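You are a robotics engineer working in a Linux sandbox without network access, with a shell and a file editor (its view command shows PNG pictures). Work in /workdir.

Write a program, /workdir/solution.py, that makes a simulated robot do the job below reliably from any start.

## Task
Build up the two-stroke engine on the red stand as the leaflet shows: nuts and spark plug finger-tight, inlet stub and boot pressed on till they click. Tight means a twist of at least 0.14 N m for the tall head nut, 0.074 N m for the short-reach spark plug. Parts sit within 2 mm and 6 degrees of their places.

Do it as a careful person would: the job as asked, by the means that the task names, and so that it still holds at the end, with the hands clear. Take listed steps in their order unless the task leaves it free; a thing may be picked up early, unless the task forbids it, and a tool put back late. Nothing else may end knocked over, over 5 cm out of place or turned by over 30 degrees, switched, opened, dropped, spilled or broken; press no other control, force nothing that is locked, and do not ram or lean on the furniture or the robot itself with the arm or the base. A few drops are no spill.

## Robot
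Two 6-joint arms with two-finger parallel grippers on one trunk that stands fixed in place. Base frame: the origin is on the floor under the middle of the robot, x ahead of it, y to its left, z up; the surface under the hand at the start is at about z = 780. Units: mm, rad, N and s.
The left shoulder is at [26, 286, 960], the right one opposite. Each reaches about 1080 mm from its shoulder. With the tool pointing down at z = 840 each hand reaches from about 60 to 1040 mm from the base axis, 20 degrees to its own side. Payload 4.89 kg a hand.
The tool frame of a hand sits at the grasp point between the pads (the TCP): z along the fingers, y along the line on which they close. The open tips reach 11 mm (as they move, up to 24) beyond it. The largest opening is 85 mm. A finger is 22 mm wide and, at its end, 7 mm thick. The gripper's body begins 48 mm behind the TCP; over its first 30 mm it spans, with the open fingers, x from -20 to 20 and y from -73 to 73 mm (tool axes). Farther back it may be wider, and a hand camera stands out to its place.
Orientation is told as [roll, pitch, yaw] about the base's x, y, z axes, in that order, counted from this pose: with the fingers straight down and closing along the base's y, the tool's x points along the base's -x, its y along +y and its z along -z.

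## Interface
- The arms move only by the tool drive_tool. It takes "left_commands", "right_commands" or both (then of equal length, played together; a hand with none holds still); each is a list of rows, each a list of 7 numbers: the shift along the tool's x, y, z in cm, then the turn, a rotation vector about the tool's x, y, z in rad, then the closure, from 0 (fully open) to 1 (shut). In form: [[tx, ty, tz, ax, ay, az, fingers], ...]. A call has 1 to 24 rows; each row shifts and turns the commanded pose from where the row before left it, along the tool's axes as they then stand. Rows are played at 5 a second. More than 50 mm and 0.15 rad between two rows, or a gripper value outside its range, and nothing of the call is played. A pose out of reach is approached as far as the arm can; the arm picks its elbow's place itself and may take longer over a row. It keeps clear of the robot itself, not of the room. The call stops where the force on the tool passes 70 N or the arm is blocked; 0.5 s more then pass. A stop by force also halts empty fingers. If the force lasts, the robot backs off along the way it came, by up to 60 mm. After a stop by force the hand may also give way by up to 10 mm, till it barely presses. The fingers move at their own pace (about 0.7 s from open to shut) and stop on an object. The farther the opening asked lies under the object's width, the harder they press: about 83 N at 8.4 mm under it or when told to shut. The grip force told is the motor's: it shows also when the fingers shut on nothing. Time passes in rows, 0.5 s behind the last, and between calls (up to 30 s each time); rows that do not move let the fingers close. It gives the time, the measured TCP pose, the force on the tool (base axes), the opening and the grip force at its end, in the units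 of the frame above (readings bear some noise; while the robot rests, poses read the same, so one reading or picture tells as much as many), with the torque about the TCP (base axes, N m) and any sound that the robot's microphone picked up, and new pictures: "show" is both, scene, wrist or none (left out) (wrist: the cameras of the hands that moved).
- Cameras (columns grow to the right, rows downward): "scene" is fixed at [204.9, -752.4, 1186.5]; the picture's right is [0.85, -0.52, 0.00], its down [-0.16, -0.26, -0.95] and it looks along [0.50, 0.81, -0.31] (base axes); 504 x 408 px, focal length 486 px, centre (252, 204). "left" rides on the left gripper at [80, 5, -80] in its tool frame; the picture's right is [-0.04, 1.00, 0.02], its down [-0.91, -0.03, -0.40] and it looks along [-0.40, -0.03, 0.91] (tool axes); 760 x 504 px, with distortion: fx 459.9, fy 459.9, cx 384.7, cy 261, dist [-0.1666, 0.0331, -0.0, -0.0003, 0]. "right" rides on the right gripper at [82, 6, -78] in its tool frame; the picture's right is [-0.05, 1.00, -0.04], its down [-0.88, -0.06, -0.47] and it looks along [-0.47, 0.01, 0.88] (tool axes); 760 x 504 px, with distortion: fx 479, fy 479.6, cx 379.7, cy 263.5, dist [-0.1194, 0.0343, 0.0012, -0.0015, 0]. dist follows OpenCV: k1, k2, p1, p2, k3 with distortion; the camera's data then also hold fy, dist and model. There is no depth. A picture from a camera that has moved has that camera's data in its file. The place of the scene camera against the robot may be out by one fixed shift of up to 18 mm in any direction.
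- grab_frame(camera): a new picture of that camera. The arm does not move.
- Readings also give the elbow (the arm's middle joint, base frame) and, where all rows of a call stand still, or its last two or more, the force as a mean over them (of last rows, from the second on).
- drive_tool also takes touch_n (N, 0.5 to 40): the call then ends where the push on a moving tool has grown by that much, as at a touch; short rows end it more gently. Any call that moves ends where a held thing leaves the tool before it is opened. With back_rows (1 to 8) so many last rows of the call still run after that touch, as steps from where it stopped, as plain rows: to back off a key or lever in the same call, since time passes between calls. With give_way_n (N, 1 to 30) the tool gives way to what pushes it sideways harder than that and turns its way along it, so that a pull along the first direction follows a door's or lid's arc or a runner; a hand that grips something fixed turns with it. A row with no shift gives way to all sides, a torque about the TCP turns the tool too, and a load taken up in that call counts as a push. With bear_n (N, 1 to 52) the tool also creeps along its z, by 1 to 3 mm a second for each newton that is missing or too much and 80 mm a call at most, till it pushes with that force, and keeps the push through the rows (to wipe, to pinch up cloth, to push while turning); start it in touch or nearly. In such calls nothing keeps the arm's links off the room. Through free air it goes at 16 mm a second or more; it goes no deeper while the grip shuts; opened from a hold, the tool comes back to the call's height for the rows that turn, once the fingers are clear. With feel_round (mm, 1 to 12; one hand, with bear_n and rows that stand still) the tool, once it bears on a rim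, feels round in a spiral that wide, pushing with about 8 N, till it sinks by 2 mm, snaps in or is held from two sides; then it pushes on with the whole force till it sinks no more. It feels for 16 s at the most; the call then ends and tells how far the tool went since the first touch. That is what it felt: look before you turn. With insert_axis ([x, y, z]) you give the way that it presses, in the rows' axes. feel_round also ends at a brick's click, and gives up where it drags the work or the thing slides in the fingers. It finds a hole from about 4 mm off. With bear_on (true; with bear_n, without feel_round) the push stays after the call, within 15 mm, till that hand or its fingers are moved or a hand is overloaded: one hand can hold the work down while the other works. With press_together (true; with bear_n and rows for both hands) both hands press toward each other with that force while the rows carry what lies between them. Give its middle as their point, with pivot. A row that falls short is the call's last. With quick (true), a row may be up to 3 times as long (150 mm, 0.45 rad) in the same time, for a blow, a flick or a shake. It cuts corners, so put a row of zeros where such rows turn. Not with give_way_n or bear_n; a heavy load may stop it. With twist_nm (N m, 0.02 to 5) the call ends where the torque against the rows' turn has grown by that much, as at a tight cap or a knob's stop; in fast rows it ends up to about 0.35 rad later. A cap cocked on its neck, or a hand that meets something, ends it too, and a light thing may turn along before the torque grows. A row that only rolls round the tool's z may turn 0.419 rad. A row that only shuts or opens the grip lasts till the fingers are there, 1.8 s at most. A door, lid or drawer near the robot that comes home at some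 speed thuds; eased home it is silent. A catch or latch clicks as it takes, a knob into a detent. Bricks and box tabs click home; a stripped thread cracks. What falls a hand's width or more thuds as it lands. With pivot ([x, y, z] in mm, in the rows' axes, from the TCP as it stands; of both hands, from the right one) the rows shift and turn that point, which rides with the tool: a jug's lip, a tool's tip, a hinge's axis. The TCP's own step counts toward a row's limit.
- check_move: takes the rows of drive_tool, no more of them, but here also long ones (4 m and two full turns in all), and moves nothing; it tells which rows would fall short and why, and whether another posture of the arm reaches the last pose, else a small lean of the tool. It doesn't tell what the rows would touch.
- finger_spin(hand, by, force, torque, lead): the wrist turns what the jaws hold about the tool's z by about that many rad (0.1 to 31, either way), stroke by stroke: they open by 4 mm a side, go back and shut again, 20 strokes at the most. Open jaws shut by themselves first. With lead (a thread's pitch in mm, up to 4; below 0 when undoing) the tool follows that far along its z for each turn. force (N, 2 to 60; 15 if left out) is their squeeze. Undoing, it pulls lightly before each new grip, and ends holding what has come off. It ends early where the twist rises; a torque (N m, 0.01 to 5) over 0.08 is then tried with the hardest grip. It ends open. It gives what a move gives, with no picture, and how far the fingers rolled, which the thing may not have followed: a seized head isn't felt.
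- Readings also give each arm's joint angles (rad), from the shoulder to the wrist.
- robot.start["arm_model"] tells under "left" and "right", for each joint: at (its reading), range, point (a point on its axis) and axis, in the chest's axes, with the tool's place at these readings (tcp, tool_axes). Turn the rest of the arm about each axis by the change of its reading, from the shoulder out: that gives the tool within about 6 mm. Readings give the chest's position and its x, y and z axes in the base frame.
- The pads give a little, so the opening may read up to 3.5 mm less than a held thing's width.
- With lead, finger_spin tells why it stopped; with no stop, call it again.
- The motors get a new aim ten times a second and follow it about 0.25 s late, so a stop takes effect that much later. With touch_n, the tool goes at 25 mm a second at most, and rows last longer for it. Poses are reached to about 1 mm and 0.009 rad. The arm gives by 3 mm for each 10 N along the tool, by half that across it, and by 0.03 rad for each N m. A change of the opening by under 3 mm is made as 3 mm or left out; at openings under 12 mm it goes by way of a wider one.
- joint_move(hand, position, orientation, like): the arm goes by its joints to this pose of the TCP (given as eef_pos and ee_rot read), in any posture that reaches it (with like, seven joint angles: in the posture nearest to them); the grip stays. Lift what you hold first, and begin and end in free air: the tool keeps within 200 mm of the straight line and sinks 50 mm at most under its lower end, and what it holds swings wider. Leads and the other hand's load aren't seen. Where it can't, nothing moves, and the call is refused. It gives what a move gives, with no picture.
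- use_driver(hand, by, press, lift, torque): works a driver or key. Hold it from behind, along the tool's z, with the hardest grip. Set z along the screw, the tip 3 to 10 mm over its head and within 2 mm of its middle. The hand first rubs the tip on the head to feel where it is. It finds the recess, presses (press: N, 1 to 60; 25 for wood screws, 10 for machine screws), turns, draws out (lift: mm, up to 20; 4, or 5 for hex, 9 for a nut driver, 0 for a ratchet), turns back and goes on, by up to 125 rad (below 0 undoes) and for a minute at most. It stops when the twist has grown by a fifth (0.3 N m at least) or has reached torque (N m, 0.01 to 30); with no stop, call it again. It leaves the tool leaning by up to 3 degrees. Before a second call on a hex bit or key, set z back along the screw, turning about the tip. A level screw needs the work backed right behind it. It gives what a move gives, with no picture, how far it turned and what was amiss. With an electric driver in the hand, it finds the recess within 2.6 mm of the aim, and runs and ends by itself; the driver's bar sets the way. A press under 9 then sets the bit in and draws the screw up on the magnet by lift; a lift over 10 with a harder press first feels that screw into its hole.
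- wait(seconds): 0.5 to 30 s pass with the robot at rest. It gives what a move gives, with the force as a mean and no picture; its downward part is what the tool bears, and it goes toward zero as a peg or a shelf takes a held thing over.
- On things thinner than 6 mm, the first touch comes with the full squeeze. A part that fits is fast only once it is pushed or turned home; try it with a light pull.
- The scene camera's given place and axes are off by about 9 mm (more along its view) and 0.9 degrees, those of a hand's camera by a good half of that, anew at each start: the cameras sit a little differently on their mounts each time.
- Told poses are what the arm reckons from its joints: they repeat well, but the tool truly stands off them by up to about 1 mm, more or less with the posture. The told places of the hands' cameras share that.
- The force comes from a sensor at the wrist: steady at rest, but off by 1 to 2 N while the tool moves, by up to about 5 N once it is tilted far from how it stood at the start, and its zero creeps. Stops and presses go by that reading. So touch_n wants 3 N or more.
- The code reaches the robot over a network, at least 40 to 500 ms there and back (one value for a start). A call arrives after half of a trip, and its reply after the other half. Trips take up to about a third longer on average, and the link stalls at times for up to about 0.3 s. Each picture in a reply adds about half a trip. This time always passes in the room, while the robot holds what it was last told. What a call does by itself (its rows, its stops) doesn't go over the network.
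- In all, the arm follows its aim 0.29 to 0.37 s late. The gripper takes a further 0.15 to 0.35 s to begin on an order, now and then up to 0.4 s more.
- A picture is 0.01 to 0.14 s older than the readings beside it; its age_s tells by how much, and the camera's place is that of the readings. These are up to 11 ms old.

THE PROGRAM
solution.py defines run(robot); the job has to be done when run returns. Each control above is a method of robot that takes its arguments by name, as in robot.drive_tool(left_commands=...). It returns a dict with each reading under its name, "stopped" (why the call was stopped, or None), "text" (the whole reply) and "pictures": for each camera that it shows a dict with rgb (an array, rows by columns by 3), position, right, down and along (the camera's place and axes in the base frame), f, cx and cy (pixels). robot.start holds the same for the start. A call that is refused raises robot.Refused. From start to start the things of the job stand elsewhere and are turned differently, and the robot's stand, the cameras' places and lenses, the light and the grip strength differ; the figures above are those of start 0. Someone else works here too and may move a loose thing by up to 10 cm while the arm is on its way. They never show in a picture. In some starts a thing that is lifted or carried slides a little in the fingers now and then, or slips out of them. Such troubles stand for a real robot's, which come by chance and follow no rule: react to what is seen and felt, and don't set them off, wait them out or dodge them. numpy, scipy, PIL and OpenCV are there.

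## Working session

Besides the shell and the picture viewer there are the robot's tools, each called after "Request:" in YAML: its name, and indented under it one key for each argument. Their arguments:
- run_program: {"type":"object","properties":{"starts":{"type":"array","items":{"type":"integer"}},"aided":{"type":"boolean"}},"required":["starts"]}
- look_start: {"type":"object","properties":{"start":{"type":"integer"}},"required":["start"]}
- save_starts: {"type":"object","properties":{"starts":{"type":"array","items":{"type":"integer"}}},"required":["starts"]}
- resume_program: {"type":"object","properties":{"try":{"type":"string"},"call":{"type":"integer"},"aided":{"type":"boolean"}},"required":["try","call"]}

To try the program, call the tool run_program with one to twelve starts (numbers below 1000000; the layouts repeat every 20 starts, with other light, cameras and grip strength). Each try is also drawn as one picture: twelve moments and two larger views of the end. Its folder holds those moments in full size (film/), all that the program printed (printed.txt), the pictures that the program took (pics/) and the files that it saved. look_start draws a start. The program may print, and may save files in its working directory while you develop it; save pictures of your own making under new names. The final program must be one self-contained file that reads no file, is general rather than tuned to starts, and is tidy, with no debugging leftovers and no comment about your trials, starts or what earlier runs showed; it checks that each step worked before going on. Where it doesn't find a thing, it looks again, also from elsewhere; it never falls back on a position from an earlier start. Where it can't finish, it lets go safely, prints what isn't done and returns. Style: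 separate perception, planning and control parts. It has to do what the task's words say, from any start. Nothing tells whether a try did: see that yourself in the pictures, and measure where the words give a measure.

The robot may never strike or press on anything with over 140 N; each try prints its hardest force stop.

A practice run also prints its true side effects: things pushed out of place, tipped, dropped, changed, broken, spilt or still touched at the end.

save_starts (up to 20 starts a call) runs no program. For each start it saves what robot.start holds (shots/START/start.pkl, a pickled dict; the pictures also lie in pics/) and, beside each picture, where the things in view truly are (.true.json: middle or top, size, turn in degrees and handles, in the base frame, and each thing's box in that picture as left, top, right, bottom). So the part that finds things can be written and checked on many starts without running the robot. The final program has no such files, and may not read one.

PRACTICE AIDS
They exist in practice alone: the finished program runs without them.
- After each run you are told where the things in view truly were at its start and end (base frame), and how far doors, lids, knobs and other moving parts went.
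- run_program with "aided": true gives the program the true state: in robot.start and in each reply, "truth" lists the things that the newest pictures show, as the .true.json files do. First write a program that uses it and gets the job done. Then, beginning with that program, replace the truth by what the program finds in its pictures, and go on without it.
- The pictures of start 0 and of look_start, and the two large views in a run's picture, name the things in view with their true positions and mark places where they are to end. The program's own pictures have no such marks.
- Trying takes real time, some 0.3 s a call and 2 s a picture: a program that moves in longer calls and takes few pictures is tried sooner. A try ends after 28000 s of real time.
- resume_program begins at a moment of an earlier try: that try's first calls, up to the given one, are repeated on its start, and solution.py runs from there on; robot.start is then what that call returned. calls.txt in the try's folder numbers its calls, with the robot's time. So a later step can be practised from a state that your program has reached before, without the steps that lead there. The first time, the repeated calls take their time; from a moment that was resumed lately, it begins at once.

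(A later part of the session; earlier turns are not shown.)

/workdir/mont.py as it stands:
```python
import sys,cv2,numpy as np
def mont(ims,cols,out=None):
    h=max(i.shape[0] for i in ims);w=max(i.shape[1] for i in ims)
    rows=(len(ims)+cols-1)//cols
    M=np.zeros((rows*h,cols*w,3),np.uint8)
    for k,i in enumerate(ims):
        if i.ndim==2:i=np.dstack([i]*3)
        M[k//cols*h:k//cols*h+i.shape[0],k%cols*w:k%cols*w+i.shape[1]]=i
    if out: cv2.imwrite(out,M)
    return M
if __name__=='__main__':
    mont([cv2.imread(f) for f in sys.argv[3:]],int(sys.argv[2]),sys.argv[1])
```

```bash
cd /workdir && cat src/i_hands.py
```

```text
# =====================================================================================
# Control: handling the parts
# =====================================================================================

RUBBER = (STUB, BOOT)
STROKE = 5.2                    # turn of the wrist in one stroke
SPIN_GRIPS = {NUT: (13.0, 9.0), PLUG: (12.4, 41.0)}   # width, and height of the fingertips over the part's foot


class Moved(Setback):
    """The thing no longer lies as it did."""


@dataclass
class Load:
    """A thing in the fingers."""
    thing: Thing                # as it lay before
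    grasp: Grasp
    origin: Pose                # of the tool, as it was gripped
    squeeze: float

    @property
    def points(self):
        return self.grasp.held(self.thing.kind.shape.skin)


class Fitter(Scout):
    def __init__(self, robot):
        super().__init__(robot)
        self.load = None
        self.astray = None      # a thing that has got away, as it was last known

    def holds_load(self):
        return bool(self.load) and self.arm.squeeze > np.clip(0.15 * self.load.squeeze, 0.5, 3) and not self.arm.emptied

    def locate(self, kind):
        """Looks for what has got away, and sees to it that a thing of this kind is known."""
        astray, self.astray = self.astray, None
        if astray:
            self.seek(astray.kind, [(astray.middle, 200)])
        if not self.bench.of_kind(kind) and not self.seek(kind, self.haunts(kind)):
            raise Unfinished(f"the {kind.name} is not found")

    def confirm(self, thing):
        """The thing as it looks from straight above."""
        for view in self.look(thing.middle, 150 + 2 * thing.kind.radius, STRAIGHT_DOWN, 1):
            seen = look_again(thing, view, self.bench.bodies([]))
            if seen.sureness > 0.9:
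                return seen
        self.bench.doubt(thing)
        self.astray = thing
        raise Moved(f"the {thing.kind.name} is gone from its place")

    def sight(self, thing, grasp):
        """Takes a last look at the thing from just above it. Returns where to grip it, and how deep that lies."""
        arm, bench, kind = self.arm, self.bench, thing.kind
        planned, covers = grasp.tool_at(thing.pose), bench.bodies([])
        depth = bench.relief(thing.middle, 1.0).rise(arm_points(arm.linkage, planned, grasp.width), 6)
        arm.asked_width = grasp.opening
        self.go(planned.shifted(UP * (depth + 14)))
        view = arm.picture()
        seen = look_again(thing, view, covers) if shown(thing, [view], covers) > 0.5 else replace(thing, score=0.0)
        if seen.sureness < 0.7:
            seen = self.confirm(thing)
            arm.asked_width = grasp.opening
            self.go(planned.shifted(UP * (depth + 14)))
        tool, thing.pose = following(planned, thing, seen), seen.pose
        if norm(tool.p - planned.p) > 4 or norm(turn_vector(tool.R.T @ planned.R)) > 0.3:
            raise Moved(f"the {kind.name} has moved")
        return tool, depth

    def take(self, thing, grasp):
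        arm, kind = self.arm, thing.kind
        tool, depth = self.sight(thing, grasp)
        arm.settle(tool.shifted(UP * (depth + 3)))
        for _ in range(3):
            if arm.pose.p[2] > tool.p[2] + 0.5:
                arm.move(tool, 4.0, touch_n=4)
        if arm.pose.p[2] > tool.p[2] + 2:
            raise Setback(f"the fingers don't get down to the {kind.name}")
        if grasp.grip.scraping:
            arm.press(18)
            arm.grip(grasp.width - 1.3)
        elif kind in SQUEEZE:
            arm.grip(grasp.width - SQUEEZE[kind])
        else:
            arm.grip_lightly(grasp.width)
        if kind in (BARREL, HEAD) and arm.squeeze < 35:
            arm.grip(grasp.width - 12)  # only with weak fingers; strong ones would wedge in the bore
        if kind in RUBBER:
            arm.drive(arm.still(8))     # it gives at first, and springs back
        self.lift(thing, grasp, depth + 15)

    def lift(self, thing, grasp, by):
        """Lifts the thing on which the fingers have closed."""
        arm, kind = self.arm, thing.kind
        self.bench.loose.remove(thing)
        if arm.squeeze < 1 or abs(arm.width - grasp.width) > (7 if kind in RUBBER else 3.2):
            self.astray = thing
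            raise Setback(f"the fingers missed the {kind.name}")
        held = rolled_like(kind, arm.pose.inverse() @ thing.pose, grasp.held)
        held.p[1] = grasp.held.p[1]
        self.load, arm.emptied = Load(thing, replace(grasp, held=held), arm.pose, arm.squeeze), False
        arm.rise(by, 8.0)
        self.look_in_hand()

    def fish_out(self, thing):
        """Takes a thing out of the tray's nest, which has room for one finger only, and sets it down in the open."""
        self.use("right")
        arm, bench, helper = self.arm, self.bench, self.arms["left"]
        thing.pose = self.confirm(thing).pose
        nest = bench.boards[TRAY].pose @ NEST
        way = nest.R[:, 1] * np.sign((thing.middle - nest.p) @ nest.R[:, 1])
        behind = np.min((thing.skin - nest.p) @ way) - 2
        opening = (NEST_ROOM[1] + NEST_WALL) * nest.scale + 2.5 - behind
        place = nest.p + way * (behind + opening / 2) + UP * tip_reach(opening)
        tool = min((Pose(place, tool_axes(heading(way) + yaw)) for yaw in (ACROSS, -ACROSS)), key=arm.linkage.strain)
        high = tool.shifted(UP * 150)
        poses = arm.linkage.between(arm.linkage.parked, high, 40) + arm.linkage.between(high, tool, 40)
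        brace = bracing(bench, helper.linkage, place, way, np.vstack([arm_points(arm.linkage, p, opening) for p in poses]))
        if not brace:
            raise Setback("there is no room to hold the tray down")
        with self.holding_down(helper, brace):
            arm.asked_width = opening
            self.go(high)
            arm.move(tool.shifted(UP * 60))
            slid = bench.follow_nest(arm.picture())
            thing.pose = slid @ thing.pose
            self.drag_up(thing, slid @ tool, slid.R @ way, NEST_DEPTH * nest.scale)
        spot = bench.free_spots(thing, 1)[0][0]
        rest = resting(thing.kind, thing.pose.R, nest.scale).shifted(spot)
        self.put_down(self.load.origin.shifted(rest.p - thing.pose.p), rest)

    @contextmanager
    def holding_down(self, helper, pose):
        """Has the other hand bear down in this pose for the while."""
        arm, helper.asked_width = self.arm, 0.0
        try:
            self.use(helper.side)
            self.go(pose.shifted(UP * 25))
            helper.settle(pose.shifted(UP * 15))
            helper.move(pose.shifted(-UP * 8), 4.0, touch_n=5)
            helper.press(45, bear_on=True)
            self.arm = arm
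            yield
        finally:
            self.arm.rise(110)
            self.use(helper.side)
            helper.rise(20, 2.0)
            self.use(arm.side)

    def drag_up(self, thing, tool, way, depth):
        """With one finger behind the thing and one beyond the wall: drags it up the wall, and closes on it.

        The hand leans a little toward the wall, so that the thing lies along the pad. Near the top it leans back,
        so that the outer finger is over the wall before the thing can tip."""
        arm, width = self.arm, np.ptp(thing.skin @ way)
        tip = -(UP * tip_reach(arm.width) + way * arm.width / 2) @ tool.R

        def leaning(angle, shift):
            R = turn(np.cross(UP, way) * angle) @ tool.R
            return Pose(arm.pose(tip) + shift - R @ tip, R)

        arm.settle(tool.shifted(UP * (depth + 12)))
        arm.move(tool.shifted(-UP * 3), 3.0, touch_n=6)
        if arm.pose.p[2] > tool.p[2] + 3:
            raise Setback(f"the finger does not get behind the {thing.kind.name}")
        floor = arm.pose(tip)[2]
        arm.move(leaning(0.07, UP * 2.2))
        arm.move(arm.pose.shifted(way * 16), 1.0, touch_n=5)
        arm.move(arm.pose.shifted(way * 3), 2.0)
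        arm.rise(floor + depth - 4 - arm.pose(tip)[2], 1.6)
        arm.move(leaning(-0.3, UP * (floor + depth - 3.5 - arm.pose(tip)[2])))
        arm.grip(width - SQUEEZE[thing.kind])
        arm.move(leaning(0.0, way * 6 + UP * 14), 5.0)
        thing.pose = thing.pose.shifted(way * ((arm.pose.p - thing.middle) @ way) + UP * (arm.pose(tip)[2] - floor - 6))
        grip = Grip(max(arm.width, width) / thing.pose.scale, 0, 0, 0, 0, 0)
        self.lift(thing, Grasp(grip, arm.pose.inverse() @ thing.pose, 0), 20)

    def look_in_hand(self):
        """Sees how the load sits in the fingers now. Returns the picture."""
        arm, load = self.arm, self.load
        if not self.holds_load():
            raise Setback(f"the {load.thing.kind.name} slipped out")
        view = arm.picture()
        seen = in_fingers(load.thing.kind, load.grasp.held, arm.pose, load.origin.R.T, view, self.bench.covers())
        if seen.sureness > 0.7 and load.thing.kind is not BOOT:
            load.grasp.held = seen.pose
        return view

    def let_go(self, rise):
        self.arm.grip(self.load.grasp.width + 7)
        self.load = None
        self.arm.rise(rise)

    def put_down(self, tool, rest):
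        """Sets the load down gently with the hand in one pose, so that it comes to rest in the other."""
        arm, load = self.arm, self.load
        self.go(tool.shifted(UP * 32), load.points)
        arm.settle(tool.shifted(UP * 24))
        if not arm.move(tool.shifted(-UP * 6), 4.0, touch_n=4):
            raise Setback(f"there is nothing to set the {load.thing.kind.name} on")
        self.bench.loose.append(Thing(load.thing.kind, rest))
        self.let_go(30)

    def put_on(self, step, placing):
        """Carries the load over its seat, lines it up by sight, lowers it and lets go."""
        arm, bench, load = self.arm, self.bench, self.load
        turned = Pose(UP * step.rests, bench.engine.R.T @ placing.part.R)
        meets = (step.meets - step.rests) * bench.engine.scale
        for attempt in range(3):
            self.go(load.grasp.tool_at(bench.seat(step) @ turned).shifted(UP * (meets + 14)), load.points)
            view = self.look_in_hand()
            covers = [(step.kind.shape, arm.pose @ load.grasp.held)]
            bench.follow_engine([view], bench.seat(step)(UP * step.meets), covers, 1.0 if attempt else 0.3)
            home = load.grasp.tool_at(bench.seat(step) @ turned)
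            arm.settle(home.shifted(UP * (meets + 2.5)))
            height = self.lower(step, home, meets, placing.fall)
            if step.kind is WASHER and self.holds_load():
                self.look_in_hand()
                height = (arm.pose @ load.grasp.held).p[2] - bench.seat(step).p[2]
            if not self.holds_load():
                raise Setback(f"the {step.kind.name} slipped out")
            if height < max(min(meets - 1.8, placing.fall + 5), 1.6):
                return self.let_go(meets - height + 25)
            arm.rise(meets + 8 - height, 8.0)
        raise Setback(f"the {step.kind.name} does not go on")

    def lower(self, step, home, meets, fall):
        """Lowers the load toward the tool's home pose, feeling past what is in the way. Returns the height left."""
        arm = self.arm

        def height():
            return arm.pose.p[2] - home.p[2]

        for _ in range(12):
            entering = height() > meets - 4
            end = max(fall - 1, meets - 6) if entering else fall - 1
            stopped = arm.rise(end - height(), 2.0 if entering else 5.0, touch_n=4.5)
            before = height()
            if before < max(fall + 1, min(fall + 3, meets - 2.5)) or "blocked" in (stopped or "") or not self.holds_load():
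                break
            if stopped:
                arm.press(8)
                if height() > before - 1:
                    arm.press(8, feel_round=3.5)
                if height() > before - 1 and before < meets - 5:
                    arm.press(25)
                if height() > before - 1:
                    break
        if step.kind is BASE_GASKET:
            arm.rise(1.5)
            arm.jiggle(1.3)     # its corners tend to catch on the dowels
        elif step.pushed and fall < 1 and height() < 5 and self.holds_load():
            arm.press(step.pushed)
        return height()

    def press_on(self, step, height):
        """Presses the part home with the fingertips, from this height over its seat."""
        arm, seat = self.arm, self.bench.seat(step)
        grasp = Planner(self.bench, step, arm.linkage).pressing()
        if not grasp:
            raise Setback(f"there is no room to press on the {step.kind.name}")
        tool = grasp.tool_at(seat)
        above = max(height, step.meets - step.kind.height) * seat.scale + 6
        arm.asked_width = grasp.width
        self.go(tool.shifted(UP * (above + 4)))
        arm.settle(tool.shifted(UP * above))
        arm.move(tool.shifted(-UP * 3), 5.0, touch_n=5)
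        for force in (20, 38, 52) if step.clicks else (step.pushed or 8,):
            if not (step.clicks and arm.clicked) and arm.pose.p[2] > tool.p[2] - 6:
                arm.press(force)
        if step.clicks and not arm.clicked and arm.pose.p[2] > tool.p[2] - 6:
            arm.move(tool.shifted(-UP * 19), 2.0)
        self.go(tool.shifted(UP * (above + 10)))
        if step.clicks and not arm.clicked:
            raise Setback(f"the {step.kind.name} did not click")

    def screw_home(self, step, height):
        """Runs the part down its thread from this height over its seat, and tightens it."""
        arm, seat = self.arm, self.bench.seat(step)
        width, tips, height = np.multiply([*SPIN_GRIPS[step.kind], height], seat.scale)
        place = seat.p + UP * (tips + tip_reach(width))
        wound_back = Pose(place, arm.linkage.neutral(place, -UP)[0] @ turn_z(-STROKE / 2))
        arm.asked_width = width + 8
        self.go(wound_back.shifted(UP * (height + step.kind.height - tips + 12)))
        arm.settle(wound_back.shifted(UP * (height + step.kind.height - tips + 5)))
        if arm.move(wound_back.shifted(UP * height), 4.0, touch_n=6):
            raise Setback(f"the fingers don't get round the {step.kind.name}")
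        for _ in range(14):
            arm.settle(wound_back.shifted(UP * height))
            arm.grip(width - 5)
            if arm.squeeze < 3:
                raise Setback(f"the {step.kind.name} is not on its thread")
            snug = arm.roll(STROKE, step.pitch, twist_nm=0.12)
            arm.grip(width + 7)
            turned = arm.linkage.roll(arm.pose) + STROKE / 2
            height = max(0.0, height - step.pitch * turned / (2 * np.pi))
            arm.roll(STROKE / 2 - turned if snug else -turned)
            if snug and arm.tighten(step.pitch, step.torque):
                return arm.rise(step.kind.height - tips + 15)
            if snug:
                arm.roll(-STROKE / 2 - arm.linkage.roll(arm.pose))
        raise Setback(f"the {step.kind.name} does not get tight")

    def free_hand(self):
        """After a setback: lifts the hand clear, and puts back what it still holds."""
        arm = self.arm
        if self.holds_load():
            with suppress(Setback):
                arm.rise(15, 8.0)
                return self.put_down(self.load.origin, self.load.thing.pose)
        if self.load:
            self.astray, self.load = Thing(self.load.thing.kind, arm.pose @ self.load.grasp.held), None
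        arm.grip(arm.width + 8)
        arm.rise(25, 10.0)
```

```bash
cd /workdir && cat src/j_job.py src/h_looks.py
```

```text
# =====================================================================================
# The job
# =====================================================================================

def fetch(fitter, step, failed):
    """Takes up one part of the step's kind, if need be by way of a free spot. Returns how it can go on its seat."""
    bench = fitter.bench
    for _ in range(12):
        fitter.locate(step.kind)
        for arm in sorted(fitter.arms.values(), key=lambda arm: arm is not fitter.arm):
            planner = Planner(bench, step, arm.linkage, failed)
            transfer = planner.choose()
            if transfer.thing:
                break
        try:
            if transfer.thing:
                fitter.use(arm.side)
                fitter.take(transfer.thing, transfer.grasp)
                if transfer.to_seat:
                    return planner.placing(fitter.load.grasp) or transfer.placing
                fitter.put_down(fitter.load.grasp.tool_at(transfer.placing.part), transfer.placing.part)
            elif bench.nested(step.kind):
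                fitter.fish_out(bench.nested(step.kind))
                fitter.survey_tray()
            else:
                print(f"  the fingers cannot get at the {step.kind.name}")
                for thing in bench.of_kind(step.kind):
                    bench.doubt(thing)
        except Moved as news:
            print(f"  {news}")
        except Setback as setback:
            print(f"  {setback}")
            fitter.free_hand()
            if transfer.thing:
                failed.append((transfer.grasp.grip, transfer.grasp.tool_at(transfer.thing.pose)))
            if step.kind in SMALL_PARTS and not fitter.astray:
                fitter.survey_tray()
    raise Unfinished(f"the {step.kind.name} could not be taken")


def carry_out(fitter, step):
    """Does one step of the leaflet, and sees that the part sits as it should."""
    bench = fitter.bench
    fitter.use("right" if step.kind in SMALL_PARTS else "left")
    for arm in fitter.arms.values():
        arm.clicked = False
    offset, failed = None, []       # the part's pose relative to its seat, once it is seen there
    for _ in range(6):
        redone = placed = offset is not None
        fastened = False
        try:
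            if not placed:
                fitter.put_on(step, fetch(fitter, step, failed))
                placed = True
            if step.pitch:
                fitter.screw_home(step, offset.p[2] if redone else step.rests)
            elif step.clicks or redone:
                fitter.press_on(step, offset.p[2] if redone else step.meets)
            fastened = True
        except Setback as setback:
            print(f"  {setback}")
            fitter.free_hand()
        offset = fitter.inspect(step, placed)
        if offset is None:
            fitter.astray = Thing(step.kind, bench.seat(step)) if placed else fitter.astray
            continue
        fitter.astray = None
        if offset.p[2] < (step.slack if redone else 1.7) and (fastened or not (step.clicks or step.pitch)):
            bench.fitted[step] = bench.engine.inverse() @ bench.seat(step) @ offset
            return
    raise Unfinished(f"the {step.kind.name} does not get onto its seat")


def run(robot):
    fitter = Fitter(robot)
    try:
        fitter.survey()
        for step in STEPS:
            carry_out(fitter, step)
            print(f"{step.kind.name}: on")
    except Exception as reason:     # whatever it is, the hand has to let go safely
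        left = [step.kind.name for step in STEPS if not fitter.bench or step not in fitter.bench.fitted]
        print(f"Stopped: {reason}. Not done: {', '.join(left)}.")
        fitter.free_hand()
    with suppress(Setback):
        fitter.park()
# =====================================================================================
# Control: getting about and looking
# =====================================================================================

ROUND_ENGINE = [(-1.3, 0.2), (0, 0.65), (0, -0.4), (1.3, 0.2), (0.6, 0.5), (0, 0.15), (-0.6, 0.5), (-0.9, 0.8), (0.9, 0.8)]
FROM_ABOVE = [(1.4, -0.1), (0, 0.2), (0, -0.9), (-1.4, -0.1), (-0.7, 0.1), (0.7, 0.1), (0, -0.3), (0, 0.5)]
CLOSE_PAIR = [(-0.7, 0.15), (0.7, 0.15), (0.6, 0.5), (-0.6, 0.5), (0, 0.6)]
STRAIGHT_DOWN = [(0, -0.45), (1.4, -0.45), (-1.4, -0.45), (2.6, -0.45), (0, 0)]
ROUND_BARREL = [(0, -0.55), (0, -0.95), (1.6, 0.0), (0, 0.2), (-1.6, 0.0), (-0.8, 0.1), (0.8, 0.1), (2.4, 0.0)]
SMALL_PARTS = (REED, STUB, DOWEL, WASHER, NUT, PLUG, BOOT)
LARGE_PARTS = (BASE_GASKET, BARREL, HEAD_GASKET, HEAD)
TABLE_Z = 780.0                 # roughly; only for aiming the first pictures
RACK_SIDE = (-30, 260, 0)       # likewise: the large parts lie to the left of the engine, the small ones to its right


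class Unfinished(Exception):
    """The job cannot go on."""


class Scout:
    """Moves one hand at a time over the bench, and keeps what is known of the bench up to date."""

    def __init__(self, robot):
        self.arms = {side: Arm(robot, side) for side in ("left", "right")}
        self.arm, self.bench = self.arms["left"], None

    def use(self, side):
        """Goes on with this hand, with the other one out of its way."""
        if self.arm.side != side:
            self.park()
            self.arm = self.arms[side]

    def park(self):
        self.go(self.arm.linkage.parked)

    def go(self, goal, carried=np.zeros((0, 3))):
        """Moves the hand over all that is in the way. `carried` are points on its load, in the tool's frame."""
        arm = self.arm
        for _ in range(3):
            way = route(arm.linkage, self.relief(), arm.pose, goal, arm.asked_width, carried)
            stopped = arm.swing(way, 32 if len(carried) else 45)
            if stopped and (len(carried) and arm.emptied or "left the tool" not in stopped):
                raise Setback(stopped)
            if norm(goal.p - arm.pose.p) < 8:
                return
        raise Setback("the hand does not get to its place")

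    def relief(self):
        """The heights of all that is known to stand about; before anything is known, a safe level."""
        return self.bench.relief(self.bench.engine.p, 2.0) if self.bench else Relief(TABLE_Z + 240, [], np.zeros(3), 2.0, cells=2)

    def look(self, target, distance, angles, count):
        """Pictures of the target from the first so many of these angles that the hand can get to."""
        arm, relief, views = self.arm, self.relief(), []
        arm.asked_width = OPEN
        for pose in viewpoints(arm.linkage, relief, arm.camera, target, distance, angles):
            with suppress(Setback):
                self.go(pose)
                views.append(arm.picture())
            if len(views) == count:
                break
        return views

    def look_over(self, centre, reach=220):
        """Pictures from four sides of the bench round a centre."""
        return self.look(at_height(centre, self.bench.engine.p[2]), reach * self.arm.focal / 305, FROM_ABOVE, 4)

    def survey(self):
        """Calibrates both hands' cameras and finds the engine, the boards and the parts."""
        self.survey_right()
        self.survey_left()

    def survey_right(self):
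        self.use("right")
        rough, far_view = self.seek_engine()
        engine_views = self.look(rough(UP * 90), 310, ROUND_ENGINE, 5)
        calibrate([far_view] + engine_views)
        self.bench = bench = Bench(find_engine(rough, engine_views).pose)
        tray, tray_views = self.seek_tray()
        tray_views += self.look_over(tray.pose.p)
        calibrate([far_view] + engine_views + tray_views)
        engine = find_engine(bench.engine, engine_views)
        if engine.sureness < 0.9:
            raise Unfinished("the engine is not seen clearly")
        bench.engine, bench.boards[TRAY] = engine.pose, tray
        self.survey_tray(tray_views)

    def survey_tray(self, views=None):
        """Finds the tray and the small parts that are still wanted, afresh."""
        bench, centre = self.bench, self.bench.boards[TRAY].pose.p
        views = views or self.look_over(centre)
        bench.boards[TRAY] = bench.find_tray(centre, 72, views)
        bench.loose = [thing for thing in bench.loose if thing.kind not in SMALL_PARTS]
        wanted = Counter(step.kind for step in STEPS if step.kind in SMALL_PARTS and step not in bench.fitted)
        self.note([thing for thing in bench.search(wanted, centre, 210, views) if thing.sureness > 0.87])

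    def survey_left(self):
        self.use("left")
        bench = self.bench
        centre = bench.engine.p + RACK_SIDE
        views = self.look(centre, 0.95 * self.arm.focal, [(0, -0.3), (0, 0), (0, 0.3)], 1) + self.look_over(centre)
        calibrate(views + self.look(bench.engine(UP * 90), 310, ROUND_ENGINE, 4))
        self.note([thing for thing in bench.search(Counter(LARGE_PARTS), centre, (260, 190), views) if thing.sureness > 1])

    def note(self, things):
        """Adds newly found things to what is known of the bench."""
        self.bench.loose += things
        if RACK not in self.bench.boards and all(map(self.bench.of_kind, GASKETS)):
            self.bench.place_rack()
        for thing in things:
            if thing.kind is BARREL:
                self.seek_exhaust(thing)

    def seek_exhaust(self, barrel):
        """Looks at the barrel from more and more sides, till it is plain which way round it stands."""
        views = []
        for angles in ROUND_BARREL:
            views += self.look(barrel.middle, 270, [angles], 1)
            barrel.pose, lead = exhaust_side(barrel, views)
            if lead > 40:
                return
        if lead < 0:
            self.bench.doubt(barrel)    # it is upside down, or no barrel at all

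    def seek_engine(self):
        for x, y in ((600, 0), (450, 0), (750, 0), (600, -200), (600, 200)):
            for view in self.look(np.array([x, y, TABLE_Z]), 540, [(-0.5, 0.1), (0, 0.35)], 1):
                engine = spot_engine(view, TABLE_Z)
                if engine.sureness > 0.95:
                    return engine.pose, view
        raise Unfinished("the engine is not found")

    def seek_tray(self):
        for shift in ((-40, -260, 0), (-160, -260, 0), (80, -260, 0), (-40, -420, 0)):
            centre = self.bench.engine.p + shift
            views = self.look(centre, 0.95 * self.arm.focal, [(0, -0.3), (0, 0), (0, 0.3)], 1)
            tray = views and self.bench.find_tray(centre, 150, views)
            if tray and tray.sureness > 1:
                return tray, views
        raise Unfinished("the tray is not found")

    def haunts(self, kind):
        """Where to look for a thing of this kind, as centres and reaches: its board first, then farther afield."""
        tray, engine = self.bench.boards[TRAY].pose.p, self.bench.engine.p
        home = tray if kind in SMALL_PARTS else engine + RACK_SIDE
        corners = np.array([(-1, -1, 0), (1, -1, 0), (1, 1, 0), (-1, 1, 0)])
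        return ([(home, 220), (engine, 220)] + [(home + 65 * corner, 150) for corner in corners]
                + [(middle + 150 * corner, 220) for middle in (home, engine) for corner in corners])

    def seek(self, kind, haunts):
        """Looks for one more thing of a kind in each of these places in turn. Returns whether it is found."""
        best = Thing(kind, self.bench.engine)
        for tried, (centre, reach) in enumerate(haunts):
            views = self.look_over(centre, reach)
            best = best_of([best, *(views and self.bench.search({kind: 1}, centre, reach, views))])
            if best.sureness > 0.95 - 0.02 * tried:
                self.note([best])
                return True
        return False

    def inspect(self, step, expected):
        """Looks at the step's seat. Returns the part's pose relative to the seat, or None if it isn't there."""
        bench = self.bench
        target = bench.seat(step)(UP * step.kind.height)
        views = self.look(target, 200, CLOSE_PAIR, 2)
        if not views:
            raise Unfinished(f"the seat of the {step.kind.name} cannot be seen")
        bench.follow_engine(views, target, [(step.kind.shape, bench.seat(step))])
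        seen = bench.on_seat(step, views)
        return bench.seat(step).inverse() @ seen.pose if seen.sureness > (0.65 if expected else 1.02) else None
```

```bash
cd /workdir && cat dev/data.py && cat dev/dbg.py && cat dev/x2.py && cat src/e_world.py
```

```text
import glob,pickle,sys,os,time,json
sys.path.insert(0,'/workdir')
from mont import mont
for f in sorted(glob.glob('/workdir/src/*.py')): exec(compile(open(f).read(),f,'exec'))
KINDS={k.name:k for k in list(globals().values()) if isinstance(k,Kind)}; SHAPES={n:k.shape for n,k in KINDS.items()}
np.set_printoptions(precision=2,suppress=True,linewidth=170)
def survey(s):
    d=[x for x in glob.glob(f'/workdir/runs/00[567]_start{s}')][0]
    L=pickle.load(open(d+'/log.pkl','rb')); fs=sorted(glob.glob(d+'/pics/*.png'))[3:]
    M={'left':Mount(),'right':Mount()}; out=[]
    for e,f in zip(L['log'],fs):
        assert e['side'] in f
        v=View(dict(e['cam'],rgb=cv2.imread(f)[:,:,::-1]),M[e['side']]); v.tag=e['tag']; v.side=e['side']; v.read=e['read']; v.target=e['target']
        v.tool=Pose(np.array(e['read'][v.side+'_eef_pos']),Rotation.from_euler('xyz',e['read'][v.side+'_ee_rot']).as_matrix()@FINGERS_DOWN)
        if 'mask_hand' in globals(): mask_hand(v,v.tool,85)
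        out.append(v)
    cf=f'/workdir/dev/cal/{s}.pkl'
    if os.path.exists(cf):
        for k,(p,R) in pickle.load(open(cf,'rb')).items(): M[k].error=Pose(p,R)
    return out,L['truth']
def scale_of(T):
    nom={'finn':(84,97,79),'gree':(76,76),'cyli':(84,84,24),'reed':(40,46,40),'rubb':(31,31,32)}
    a=np.array([(x,n) for t in T for x,n in zip(t.get('size',()),nom.get(t['name'][:4],()))]); return a[:,0]@a[:,1]/(a[:,1]@a[:,1])
def rect(v,pose,z,x0,x1,y0,y1,k=4,grid=10):
    X,Y=np.meshgrid(np.arange(x0,x1,1/k),np.arange(y1,y0,-1/k))
    im=sample(v.rgb,v.project(pose(np.dstack([X,Y,X*0+z]))),cv2.INTER_CUBIC,cv2.BORDER_CONSTANT)[:,:,::-1].copy()
    for x in range(-300,300,grid):
        for y in range(-300,300,grid): cv2.circle(im,(int((x-x0)*k),int((y1-y)*k)),2 if x==0 or y==0 else 1,(0,255,0) if x*y else (255,0,0),-1)
    return im
def tpose(T,name,i=0):
    t=[t for t in T if t['name'].startswith(name)][i]
    return Pose(np.array([*t['centre'][:2],t['foot_top_z'][0]]),turn_z(np.radians(t['yaw'])),scale_of(T))
def runview(f,mount):
    return View(dict(json.load(open(f+'.json')),rgb=cv2.imread(f+'.png')[:,:,::-1]),mount)
def overlay(v,items,k=2,half=None,covers=(),centre=None,gain=1):
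    im=cv2.resize(v.rgb[:,:,::-1],None,fx=k,fy=k,interpolation=cv2.INTER_CUBIC); allp=[]
    if gain!=1: im=cv2.convertScaleAbs(im,alpha=gain)
    for sh,po in items:
        sh=SHAPES[sh] if isinstance(sh,str) else sh
        _,px,n=visible_edges(sh,po,v,covers); allp.append(v.project(po(sh.edges[:,0].mean(0))))
        if not len(px): continue
        o,c=edge_offsets(v,px,n,2.)
        for p,g in zip(px,c*np.exp(-.5*o*o/.81)): cv2.circle(im,tuple(np.round(((p+.5)*k-.5)*8).astype(int)),7,(0,255,0) if g>.4 else (255,0,255),-1,cv2.LINE_AA,3)
    if half:
        c=(np.mean(allp,0) if centre is None else v.project(centre))*k
        im=cv2.warpAffine(im,np.array([[1,0,round(half-c[0])],[0,1,round(half-c[1])]],float),(2*half,2*half))
    return im
def label(im,t,y=14):
    im=np.ascontiguousarray(im); cv2.putText(im,str(t),(3,y),0,.45,(0,0,0),3); cv2.putText(im,str(t),(3,y),0,.45,(255,255,255),1); return im
def loadrun(d):
    d=glob.glob(f'/workdir/runs/{d}')[0]
    L=pickle.load(open(d+'/log.pkl','rb')); fs=[f for f in glob.glob(d+'/pics/*.png') if 'scene' not in f and '/000_' not in f]
    fs.sort(key=lambda f:int(os.path.basename(f).split('_')[0]))
    M={'left':Mount(),'right':Mount()}
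    for k,t in L['mounts'].items(): M[k].error=Pose(*t)
    def get(i):
        e,f=L['log'][i],fs[i]; assert e['side'] in f
        v=runview(f[:-4],M[e['side']]); v.side=e['side']; v.tool=Pose(*e['tool']); v.width=e['width']; v.e=e; v.file=f; v.i=i
        v.fits=[(t,k,Pose(*p),sc) for t,k,p,sc in e['fits']]
        mask_hand(v,v.tool,v.width); return v
    get.L=L; get.n=len(L['log']); get.dir=d
    return get
def benchof(get,k):
    R=get.L['states'][k]; b=Bench(Pose(*R['engine'])); b.fitted={STEPS[i]:Pose(*p) for i,p in R['fitted']}
    b.boards={KINDS[n]:Thing(KINDS[n],Pose(*p)) for n,p in R['boards']}; b.loose=[Thing(KINDS[n],Pose(*p),.6) for n,p in get.L['states'][min(get.L['states'])]['loose']]; b.boards.pop(TRESTLE,0)
    if all(map(b.of_kind,GASKETS)): b.place_rack()
    b.loose=[Thing(KINDS[n],Pose(*p),.6) for n,p in R['loose']]; return b


# ---- development helpers
import pickle, time
np.set_printoptions(precision=2,suppress=True,linewidth=200)
LOG=[]; STATE={}
def T3(p): return (p.p,p.R,p.scale)
def ps(p): return '%s y%.1f t%.1f'%(p.p,np.degrees(p.yaw),np.degrees(p.tilt))
def wrapf(owner,name,after,before=None):
    g=globals(); f=g[name] if owner is None else getattr(owner,name)
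    def w(*a,**k):
        b=before(*a,**k) if before else None
        r=f(*a,**k); after(r,b,*a,**k); return r
    if owner is None: g[name]=w
    else: setattr(owner,name,w)
def mark(views,tag,kind,pose,score=0):
    for v in views: v.log['fits'].append((tag,kind,T3(pose),score))
def _pic(v,b,a):
    v.log=dict(side=a.side,tool=(a.pose.p,a.pose.R),width=a.width,fits=[],tag='',t=a.reply['time_s'],step=STATE.get('step',-1),truth=STATE.get('truth')); LOG.append(v.log)
wrapf(Arm,'picture',_pic)
def _drive(r,b,a,rows,**k):
    if k or r:
        h=re.search(r'heard:.*',a.reply['text'])
        print('      %.0f %s d%s F%s Tz%.2f w%.1f/%.0f %s %s'%(a.reply['time_s'],','.join('%s%g'%(n[:2],x) for n,x in k.items() if n!='insert_axis'),(a.pose.p-b).round(1),a.reading('force'),a.reading('wrist_torque')[2],a.width,a.squeeze,'STOP' if r and ('changed by' in r or 'grew by' in r) else (r or '').split('): ')[-1][:70],h.group(0) if h else ''))
    elif 'heard:' in a.reply['text']: print('      %.0f'%a.reply['time_s'],re.search(r'heard:.*',a.reply['text']).group(0))
wrapf(Arm,'drive',_drive,lambda a,*x,**k:a.pose.p)
wrapf(Arm,'tighten',lambda r,b,a,*x:print('    tighten',r,a.reply.get('fingers rolled'),a.reply['stopped'] if not r else ''))
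wrapf(Arm,'grip_lightly',lambda r,b,a,w,*x:print('    light w %.1f asked %.1f reads %.1f f %.1f'%(w,a.asked_width,a.width,a.squeeze)))
wrapf(Arm,'grip',lambda r,b,a,w:STATE.setdefault('gl',[]).append('%.1f:%.1f'%(w,a.squeeze)) if w>66 and a.squeeze>.5 else 0)
wrapf(Arm,'grip_lightly',lambda *a:print('    levels',*STATE.pop('gl',[])))
wrapf(None,'calibrate',lambda r,b,V:print('  cal',len(V),len(r[0]),'%.2f'%r[1],V[0].mount.error.p,turn_vector(V[0].mount.error.R)*1000))
wrapf(None,'measure_engine',lambda r,b,g,V,x:print('  engine %.2f'%r.score,ps(r.pose),'s %.4f'%r.pose.scale))
def _search(r,b,s,w,c,re_,V,*x):
    print('  search',' '.join('%s%.0f'%(t.kind.name[:2],t.score*100) for t in r))
    for t in r: mark(V,'search',t.kind.name,t.pose,t.score)
wrapf(Bench,'search',_search)
def _again(r,b,t,v,c): print('    again #%d %.2f'%(len(LOG)-1,r.score),r.middle-t.middle,'%.0f deg'%np.degrees(norm(turn_vector(r.pose.R@t.pose.R.T)))); mark([v],'again',t.kind.name,r.pose,r.score)
wrapf(None,'look_again',_again)
def _fing(r,b,k,h,tool,u,v,*x):
    a=STATE['f'].arm; print('    hand #%d %.2f'%(len(LOG)-1,r.score),r.middle-h(k.middle),np.degrees(turn_vector(r.pose.R@h.R.T)).round(1),'w%.1f/%.0f'%(a.width,a.squeeze)); mark([v],'hand',k.name,tool@r.pose,r.score)
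wrapf(None,'in_fingers',_fing)
def _foll(r,b,s,V,about,*x,**k): print('    follow %.2f'%r,s.engine(b.inverse()(about))-about,'%.2f'%np.degrees(s.engine.yaw-b.yaw)); mark(V,'follow','engine',s.engine)
wrapf(Bench,'follow_engine',_foll,lambda s,*a,**k:s.engine)
def _seat(r,b,s,st,V): print('    seat #%d %.2f'%(len(LOG)-1,r.score),ps(s.seat(st).inverse()@r.pose)); mark(V,'seat',st.kind.name,r.pose,r.score)
wrapf(Bench,'on_seat',_seat)
def _choose(t,b,p):
    if t.thing: g=t.grasp.grip; print('    plan %s %s %.1f/%.1f a%.2f h%g p%g s%g%s open %.1f fall %.1f'%('seat' if t.to_seat else 'DETOUR '+t.thing.kind.name,t.thing.middle.round(),t.cost,t.grasp.cost,g.angle,g.height,g.past,g.aside,' E'*g.endwise,t.grasp.opening-t.grasp.width,t.placing.fall))
wrapf(Planner,'choose',_choose)
wrapf(Fitter,'lower',lambda r,b,f,st,home,m,fall,*x:print('    lower aim',b,'left %.1f meets %.1f fall %.1f'%(r,m,fall)),lambda f,st,home,*x:(f.arm.pose.p-home.p)[:2])
wrapf(None,'exhaust_side',lambda r,b,t,V:print('  exhaust',len(V),'%.0f lead %.0f'%(np.degrees(r[0].yaw),r[1]),[x['yaw'] for x in STATE.get('truth') or [] if x['name'][:4]=='finn']))
def dump(f):
    b=f.bench
    return dict(engine=T3(b.engine),fitted=[(STEPS.index(s),T3(p)) for s,p in b.fitted.items()],boards=[(t.kind.name,T3(t.pose)) for t in b.boards.values()],loose=[(t.kind.name,T3(t.pose)) for t in b.loose],side=f.arm.side,mounts={k:T3(a.mount.error) for k,a in f.arms.items()},call=STATE['calls'],model=STATE['model'])
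def save():
    f=STATE['f']; pickle.dump(dict(log=LOG,states=STATE['states'],mounts={k:T3(a.mount.error) for k,a in f.arms.items()}),open('log.pkl','wb'))
def _carry(f,st):
    STATE['step']=k=STEPS.index(st); STATE['states'][k]=dump(f); save()
    print('STEP',k,st.kind.name,'t %.0f call %d real %.0f'%(f.arm.reply['time_s'],STATE['calls'],time.time()-STATE['t0']))
    if k>=globals().get('STOP_AT',99): raise Unfinished('dev stop')
wrapf(None,'carry_out',lambda *a:0,_carry)
def _tb(f):
    import sys,traceback
    e=sys.exc_info()[1]
    if e and not isinstance(e,(Setback,Unfinished)): print('  Error',traceback.format_exc()); STATE['step']='%s Error %r'%(STATE.get('step'),e)
    if isinstance(e,Unfinished): STATE['why']=str(e)
wrapf(Fitter,'free_hand',lambda *a:0,_tb)
wrapf(Fitter,'__init__',lambda r,b,f,robot:STATE.update(f=f))
class Spy:
    def __init__(s,r): s._r=r; s.start=r.start; s.Refused=r.Refused
    def __getattr__(s,n):
        def f(**k):
            STATE['calls']+=1; r=getattr(s._r,n)(**k)
            if n=='grab_frame': STATE['truth']=r.get('truth')
            return r
        return f
_run=run
def run(robot):
    STATE.update(calls=0,states={},t0=time.time())
    R=globals().get('RESUME')
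    if R:
        K={k.name:k for k in list(globals().values()) if isinstance(k,Kind)}; P=lambda t:Pose(np.array(t[0]),np.array(t[1]),t[2])
        robot.start['arm_model']=R['model']; robot.start['pictures']={s:robot.grab_frame(camera=s)['pictures'][s] for s in ('left','right')}; STATE['calls']=R['call']+2
        def survey(f):
            f.bench=b=Bench(P(R['engine'])); b.fitted={STEPS[i]:P(p) for i,p in R['fitted']}; b.boards={K[n]:Thing(K[n],P(p)) for n,p in R['boards']}; b.loose=[Thing(K[n],P(p),.6) for n,p in R['loose']]; f.arm=f.arms[R['side']]
            for k,a in f.arms.items(): a.mount.error=P(R['mounts'][k])
        Scout.survey=survey
        co=carry_out; globals()['carry_out']=lambda f,st:st in f.bench.fitted or co(f,st)
    STATE['model']=robot.start['arm_model']
    try: _run(Spy(robot))
    except Exception as e:
        import traceback; print(traceback.format_exc()); STATE['step']='%s Error %r'%(STATE.get('step'),e)
    finally: save(); print(' '*2700+'\nEND real %.0f step %s %s'%(time.time()-STATE['t0'],STATE.get('step'),STATE.get('why','')))
STOP_AT=99
# =====================================================================================
# Perception: what is known of the bench
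# =====================================================================================

def spot_engine(view, table_z):
    """The engine, roughly, in one picture from afar."""
    places = busiest(CRANKCASE, grid(view.on_level([view.centre], table_z)[0], 280, 9), [view], 0.5)
    guesses = sweep(CRANKCASE.shape, stances(CRANKCASE, 1.0), places, [view], 9, 6)
    return measure_engine(guesses, [view], 0)


def measure_engine(guesses, views, rise):
    doubt = leeway((9, 9, rise), (0, 0, 0.2), 0.05)
    poses = [fit(CRANKCASE.shape, guess, views, doubt, (), (12, 9, 6, 4, 3, 2, 2), np.zeros(3)) for guess in guesses]
    return best_of(Thing(CRANKCASE, pose, support(CRANKCASE.shape, pose, views)) for pose in poses)


def find_engine(rough, views):
    """The engine's place and size, from calibrated views and a rough pose."""
    poses = [Pose(UP * z, rough.R, size) for size in (0.95, 1.0, 1.05) for z in range(-24, 25, 6)]
    engine = measure_engine(sweep(CRANKCASE.shape, poses, grid(rough.p, 48, 6), views, 6, 3), views, 9)
    return measure_engine(turned_about(engine.pose, engine.pose.p, 4), views, 9)   # deck and studs are square


class Bench:
    """The engine with the parts put on it so far, the two boards, and the parts that still lie about."""

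    def __init__(self, engine):
        self.engine = engine                    # its pose; the origin is on the table
        self.fitted = {}                        # for each step done, the part's pose in the engine's frame
        self.boards = {}                        # the tray, the rack, and for each kind of gasket its trestle
        self.loose = []
        self.doubted = []                       # things that a close look did not bear out

    def of_kind(self, kind):
        return [thing for thing in self.loose if thing.kind is kind]

    def engine_shape(self):
        shape = Shape().join(CRANKCASE.shape)
        for step, pose in self.fitted.items():
            shape.join(step.kind.shape, pose)
        return shape

    def covers(self):
        return [(self.engine_shape(), self.engine)]

    def bodies(self, things):
        return self.covers() + [(thing.kind.shape, thing.pose) for thing in [*self.boards.values(), *things]]

    def relief(self, centre, cell, *without):
        bodies = self.bodies(thing for thing in self.loose if thing not in without)
        known = np.vstack([[(0, -700, 0), (0, 700, 0)]] + [pose(shape.corners[0]) for shape, pose in self.bodies(self.loose)])
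        return Relief(self.engine.p[2], bodies, centre, cell, known)

    def seat(self, step):
        """The pose in which the step's part belongs."""
        foot = np.array(step.seat, float)
        for done, pose in self.fitted.items():
            if done.kind is step.on:
                foot[:2] = pose(UP * (foot[2] + step.meets - pose.p[2]))[:2]
        return self.engine @ Pose(foot)

    def follow_engine(self, views, about, covers=(), shift=4.0):
        """Corrects the engine's pose by what the pictures show of it round a point. Returns how well it then fits."""
        about = self.engine.inverse()(about)
        shape = self.engine_shape().near(about, 110)
        doubt = leeway((shift, shift, 0.0), (0, 0, shift / 100))
        guesses, reaches = [self.engine], (4, 3, 2, 2)
        if shift > 1:
            middle = at_height(self.engine(about), self.engine.p[2] + 100)
            turned = [Pose(np.zeros(3), turn_z(yaw)) @ self.engine.shifted(-middle) for yaw in (-0.06, 0, 0.06)]
            guesses, reaches = guesses + sweep(shape, turned, grid(middle, 21, 3), views, 3, 2), (9, 6, 4, 3, 2, 2)
        poses = [fit(shape, guess, views, doubt, covers, reaches, about) for guess in guesses]
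        scores = [support(shape, pose, views, covers) for pose in poses]
        if max(scores) > 0.25:
            self.engine = poses[np.argmax(scores)]
        return max(scores)

    def follow_nest(self, view):
        """Corrects the tray's pose by what a picture shows of its nest. Returns how it has slid."""
        tray, before = self.boards[TRAY], self.boards[TRAY].pose
        tray.pose = fit(TRAY.shape.near(NEST.p, 45), before, [view], leeway((2, 2, 0), (0, 0, 0.02)), (), (9, 6, 4, 3, 2))
        return tray.pose @ before.inverse()

    def on_seat(self, step, views):
        """The part that the pictures show on the step's seat, or on the way down to it."""
        kind, seat, covers = step.kind, self.seat(step), self.covers()
        doubt = leeway((1, 1, 3), (0.02, 0.02, 0.03 if kind.folds else 0.3))
        best = Thing(kind, seat)
        for z in np.arange(0, step.meets, 3):
            if z < 8 or best.sureness < 1:
                guesses = rolled(kind, seat @ Pose(UP * z))
                poses = [fit(kind.shape, guess, views, doubt, covers, (4, 3, 2, 2)) for guess in guesses]
                best = best_of([best] + [rated(kind, pose, views, covers) for pose in poses])
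        return best_of([best, refine(kind, best.pose, views, covers, **LOOSELY)]) if kind in GASKETS else best

    def search(self, wanted, centre, reach, views):
        """Finds things that rest on the table, the tray or the engine, or across a low edge."""
        covers = self.covers() + [(TRAY.shape, self.boards[TRAY].pose)]
        ground = Relief(self.engine.p[2], covers, centre, 2.0, cells=400)
        fitted = [Thing(step.kind, self.engine @ pose) for step, pose in self.fitted.items()]
        known = [*self.loose, *self.boards.values(), *fitted, Thing(CRANKCASE, self.engine)]
        known += [Thing(WASHER, self.seat(step)) for step in STEPS if step.kind is WASHER]   # bare seats look alike

        def places_for(kind):
            places = grid(at_height(centre, 0), reach, kind.step)
            for thing in known:
                if thing.kind is kind:
                    places = places[norm((places - thing.middle)[:, :2]) > 8]
            low, high = ground.heights(places, -6), ground.heights(places, 20)
            edge = (high - low > 4) & (high - low < 18)
            levels = np.r_[ground.heights(places), high[edge], (low + high)[edge] / 2]
            return np.vstack([places, places[edge], places[edge]]) + np.outer(levels, UP)

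        def judged(thing):
            thing = grounded(thing, ground.heights(thing.middle[None])[0], views, covers)
            return credited(thing, ground, views, covers, self.doubted)

        seen = []
        for kind, count in wanted.items():
            things = [judged(thing) for thing in candidates(kind, places_for(kind), views, self.engine.scale, count, covers)]
            likeliest = pick_out({kind: count + 2}, things, known)
            unsure = [thing for thing in likeliest if thing.sureness < 1.2]
            seen += things + [judged(tipped(thing, views, covers)) for thing in unsure if len(likeliest) - len(unsure) < count]
        return pick_out(wanted, seen, known)

    def find_tray(self, centre, reach, views):
        places = grid(at_height(centre, self.engine.p[2]), reach, TRAY.step)
        guesses = sweep(TRAY.shape, stances(TRAY, self.engine.scale), places, views, TRAY.step, 8)
        level = dict(rise=0.0, tilt=0.0)
        return best_of(right_way_round(refine(TRAY, guess, views, **level), views, **level) for guess in guesses)

    def place_rack(self):
        """The rack lies under the two gaskets."""
        scale = self.engine.scale
        base, head = (self.of_kind(kind)[0].pose.p - UP * TRESTLE.height * scale for kind in GASKETS)
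        for key, kind, place in ((RACK, RACK, base), (BASE_GASKET, TRESTLE, base), (HEAD_GASKET, TRESTLE, head)):
            self.boards[key] = Thing(kind, Pose(place, turn_z(heading(base - head)), scale))

    def doubt(self, thing):
        """Forgets a thing that was not to be had where it was seen."""
        self.loose.remove(thing)
        self.doubted.append(thing)

    def nested(self, kind):
        """The thing of this kind that lies in the tray's nest, if any."""
        to_nest = (self.boards[TRAY].pose @ NEST).inverse()
        return next((thing for thing in self.of_kind(kind) if all(np.abs(to_nest(thing.middle)[:2]) < NEST_ROOM)), None)

    def free_perches(self, thing):
        """The raised places from which a flat thing can be taken by its edges, each with what it costs."""
        board, spots = PERCHES[thing.kind]
        others = [other.middle for other in self.loose if other is not thing]
        spots = self.boards[board].pose(spots) if board in self.boards else []
        return [(spot, min(k, 1.5)) for k, spot in enumerate(spots) if all(norm(spot - at) > 20 for at in others)]

    def free_spots(self, without, count):
        """Places on and beside the tray where a thing can be put down, each with how crowded it is."""
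        tray = self.boards[TRAY].pose
        relief = self.relief(tray.p, 2.0, without)
        spots = tray(grid(np.array([40.0, 0.0, 0.0]), (140, 100), 10))
        spots[:, 2] = relief.heights(spots)
        spots = spots[(relief.heights(spots, 14) - relief.heights(spots, -14) < 0.5) & (spots[:, 2] < tray.p[2] + 11)]
        room = sum(relief.heights(spots, r) - relief.heights(spots, -min(r, 32)) < 0.5 for r in (20, 26, 32, 40, 50))
        crowding, found = 0.4 * (5 - room) + norm(spots - without.middle) / 1000, []
        for k in np.argsort(crowding):
            if len(found) < count and all(norm(spots[k] - spot) > 35 for spot, _ in found):
                found.append((spots[k], crowding[k]))
        return found
```

```bash
cd /workdir/dev && cat ../src/g_arm.py && cat ../runs/035_start216/pics/004_right.json | head -c 900
```

```text
# =====================================================================================
# Control: one arm
# =====================================================================================

class Setback(Exception):
    """Something did not go as planned; it may be tried again."""


class Arm:
    def __init__(self, robot, side):
        self.robot, self.side = robot, side
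        self.mount = Mount()
        self.linkage = Linkage(robot.start["arm_model"][side], robot.start["chest position"])
        self.reply = robot.start
        self.asked_width = min(self.width, OPEN)
        self.clicked = False        # whether a click has been heard
        self.emptied = False        # whether a held thing has left the fingers
        view = View(robot.start["pictures"][side], self.mount)
        self.camera, self.focal = self.pose.inverse() @ view.pose, view.focal[0]

    def reading(self, name):
        return np.array(self.reply[f"{self.side}_{name}"], float)

    @property
    def pose(self):
        R = Rotation.from_euler("xyz", self.reading("ee_rot")).as_matrix() @ FINGERS_DOWN
        return Pose(self.reading("eef_pos"), R)

    @property
    def width(self):
        return float(self.reading("width"))

    @property
    def squeeze(self):
        return float(self.reading("finger_force"))

    @property
    def closure(self):
        return 1 - self.asked_width / OPEN

    def rows(self, start, goal, step=45.0, angle=0.14):
        """Rows that carry the tool along a straight line."""
        spin, shift = turn_vector(start.R.T @ goal.R), goal.p - start.p
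        count = int(np.ceil(max(norm(shift) / step, norm(spin) / angle, 1)))
        return [[*((start.R @ turn(spin * k / count)).T @ shift / count / 10), *(spin / count), self.closure]
                for k in range(count)]

    def steps(self, shifts):
        """Rows that shift the tool by so much each, in the base's axes."""
        return [[*(shift @ self.pose.R / 10), 0, 0, 0, self.closure] for shift in shifts]

    def still(self, count):
        return self.steps(np.zeros((count, 3)))

    def drive(self, rows, **options):
        """Plays the rows. Returns why they were stopped, or None."""
        for first in range(0, len(rows), 24):
            commands = np.array(rows[first:first + 24], float).tolist()
            self.reply = self.robot.drive_tool(**{f"{self.side}_commands": commands}, **options)
            self.clicked |= bool(re.search(r"heard:.*(snap|click)", self.reply["text"]))
            stopped = self.reply["stopped"]
            if stopped and "left the tool" in stopped:
                self.reply = self.robot.wait(seconds=1.5)   # rubber that gives in the grip only seems to have left
                self.emptied |= self.squeeze < 6
            if stopped:
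                return stopped

    def move(self, goal, step=45.0, **options):
        return self.drive(self.rows(self.pose, goal, step), **options)

    def rise(self, by, step=25.0, **options):
        return self.move(self.pose.shifted(UP * by), step, **options)

    def settle(self, goal):
        """Goes to a pose close by, as exactly as the arm can."""
        for _ in range(4):
            self.move(goal, 15.0)
            miss = goal.p - self.pose.p
            if norm(miss[:2]) < 0.35 and abs(miss[2]) < 1:
                return
        if norm(miss) > 2.5:
            raise Setback("the hand does not get to its place")

    def swing(self, goals, step=45.0):
        """Moves through free air, turning the hand the way that its last joint allows. Returns why it was stopped."""
        rows, at = [], self.pose
        for goal in goals:
            if norm(goal.p - at.p) + 100 * norm(turn_vector(goal.R.T @ at.R)) > 1 or goal is goals[-1]:
                for pose in self.linkage.between(at, goal, step):
                    rows += self.rows(at, pose, 49.0, 0.148)
                    at = pose
                rows += self.still(1)
        return self.drive(rows)

    def jiggle(self, radius):
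        """Circles twice on the level."""
        ring = [turn_z(angle)[:, 0] * radius for angle in np.arange(16) * np.pi / 4]
        self.drive(self.steps(np.diff(ring, axis=0, prepend=0, append=0)))

    def press(self, force, **options):
        """Bears straight down with this force."""
        self.drive(self.still(5), bear_n=force, insert_axis=(-UP @ self.pose.R).tolist(), **options)

    def roll(self, angle, lead=0.0, step=0.41, **options):
        """Turns about the tool's own axis, advancing by `lead` for each turn."""
        count = int(np.ceil(abs(angle) / step + 1e-6))
        row = [0, 0, lead * angle / (2 * np.pi) / count / 10, 0, 0, angle / count, self.closure]
        return self.drive([row] * count, **options)

    def grip(self, width):
        self.asked_width = float(np.clip(width, 0, OPEN))
        self.drive(self.still(1))

    def grip_lightly(self, width):
        """Closes on a thing a little further each time, till the pads bear on it with a few newtons."""
        asked, least, most = width + 0.6, 1.8, 3.4
        for _ in range(40):
            self.grip(asked)
            if least < self.squeeze < most:
                return
            asked, most = (asked + 0.25, most * 1.15) if self.squeeze > least else (asked - 0.2, most)
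            if asked < width - 3:
                break
            self.grip(asked + 5)
        raise Setback("the fingers get no light hold")

    def tighten(self, pitch, torque):
        """Turns what is between the fingers till it resists with this torque. Returns whether it did."""
        self.reply = self.robot.finger_spin(hand=self.side, by=4.0, force=25, torque=torque, lead=pitch)
        self.asked_width = min(self.width, OPEN)
        return "torque asked" in (self.reply["stopped"] or "")

    def picture(self):
        view = View(self.robot.grab_frame(camera=self.side)["pictures"][self.side], self.mount)
        mask_hand(view, self.pose, self.width)
        return view


{"position": [395.0, -14.1, 1280.0], "right": [-0.1699, 0.9845, -0.043], "down": [0.8579, 0.1692, 0.4851], "along": [0.4849, 0.0456, -0.8734], "f": 466.5, "cx": 387.0, "cy": 258.9, "fy": 466.6, "dist": [-0.1885, 0.0458, -0.0001, 0.001, 0], "model": "radial", "age_s": 0.106}
```

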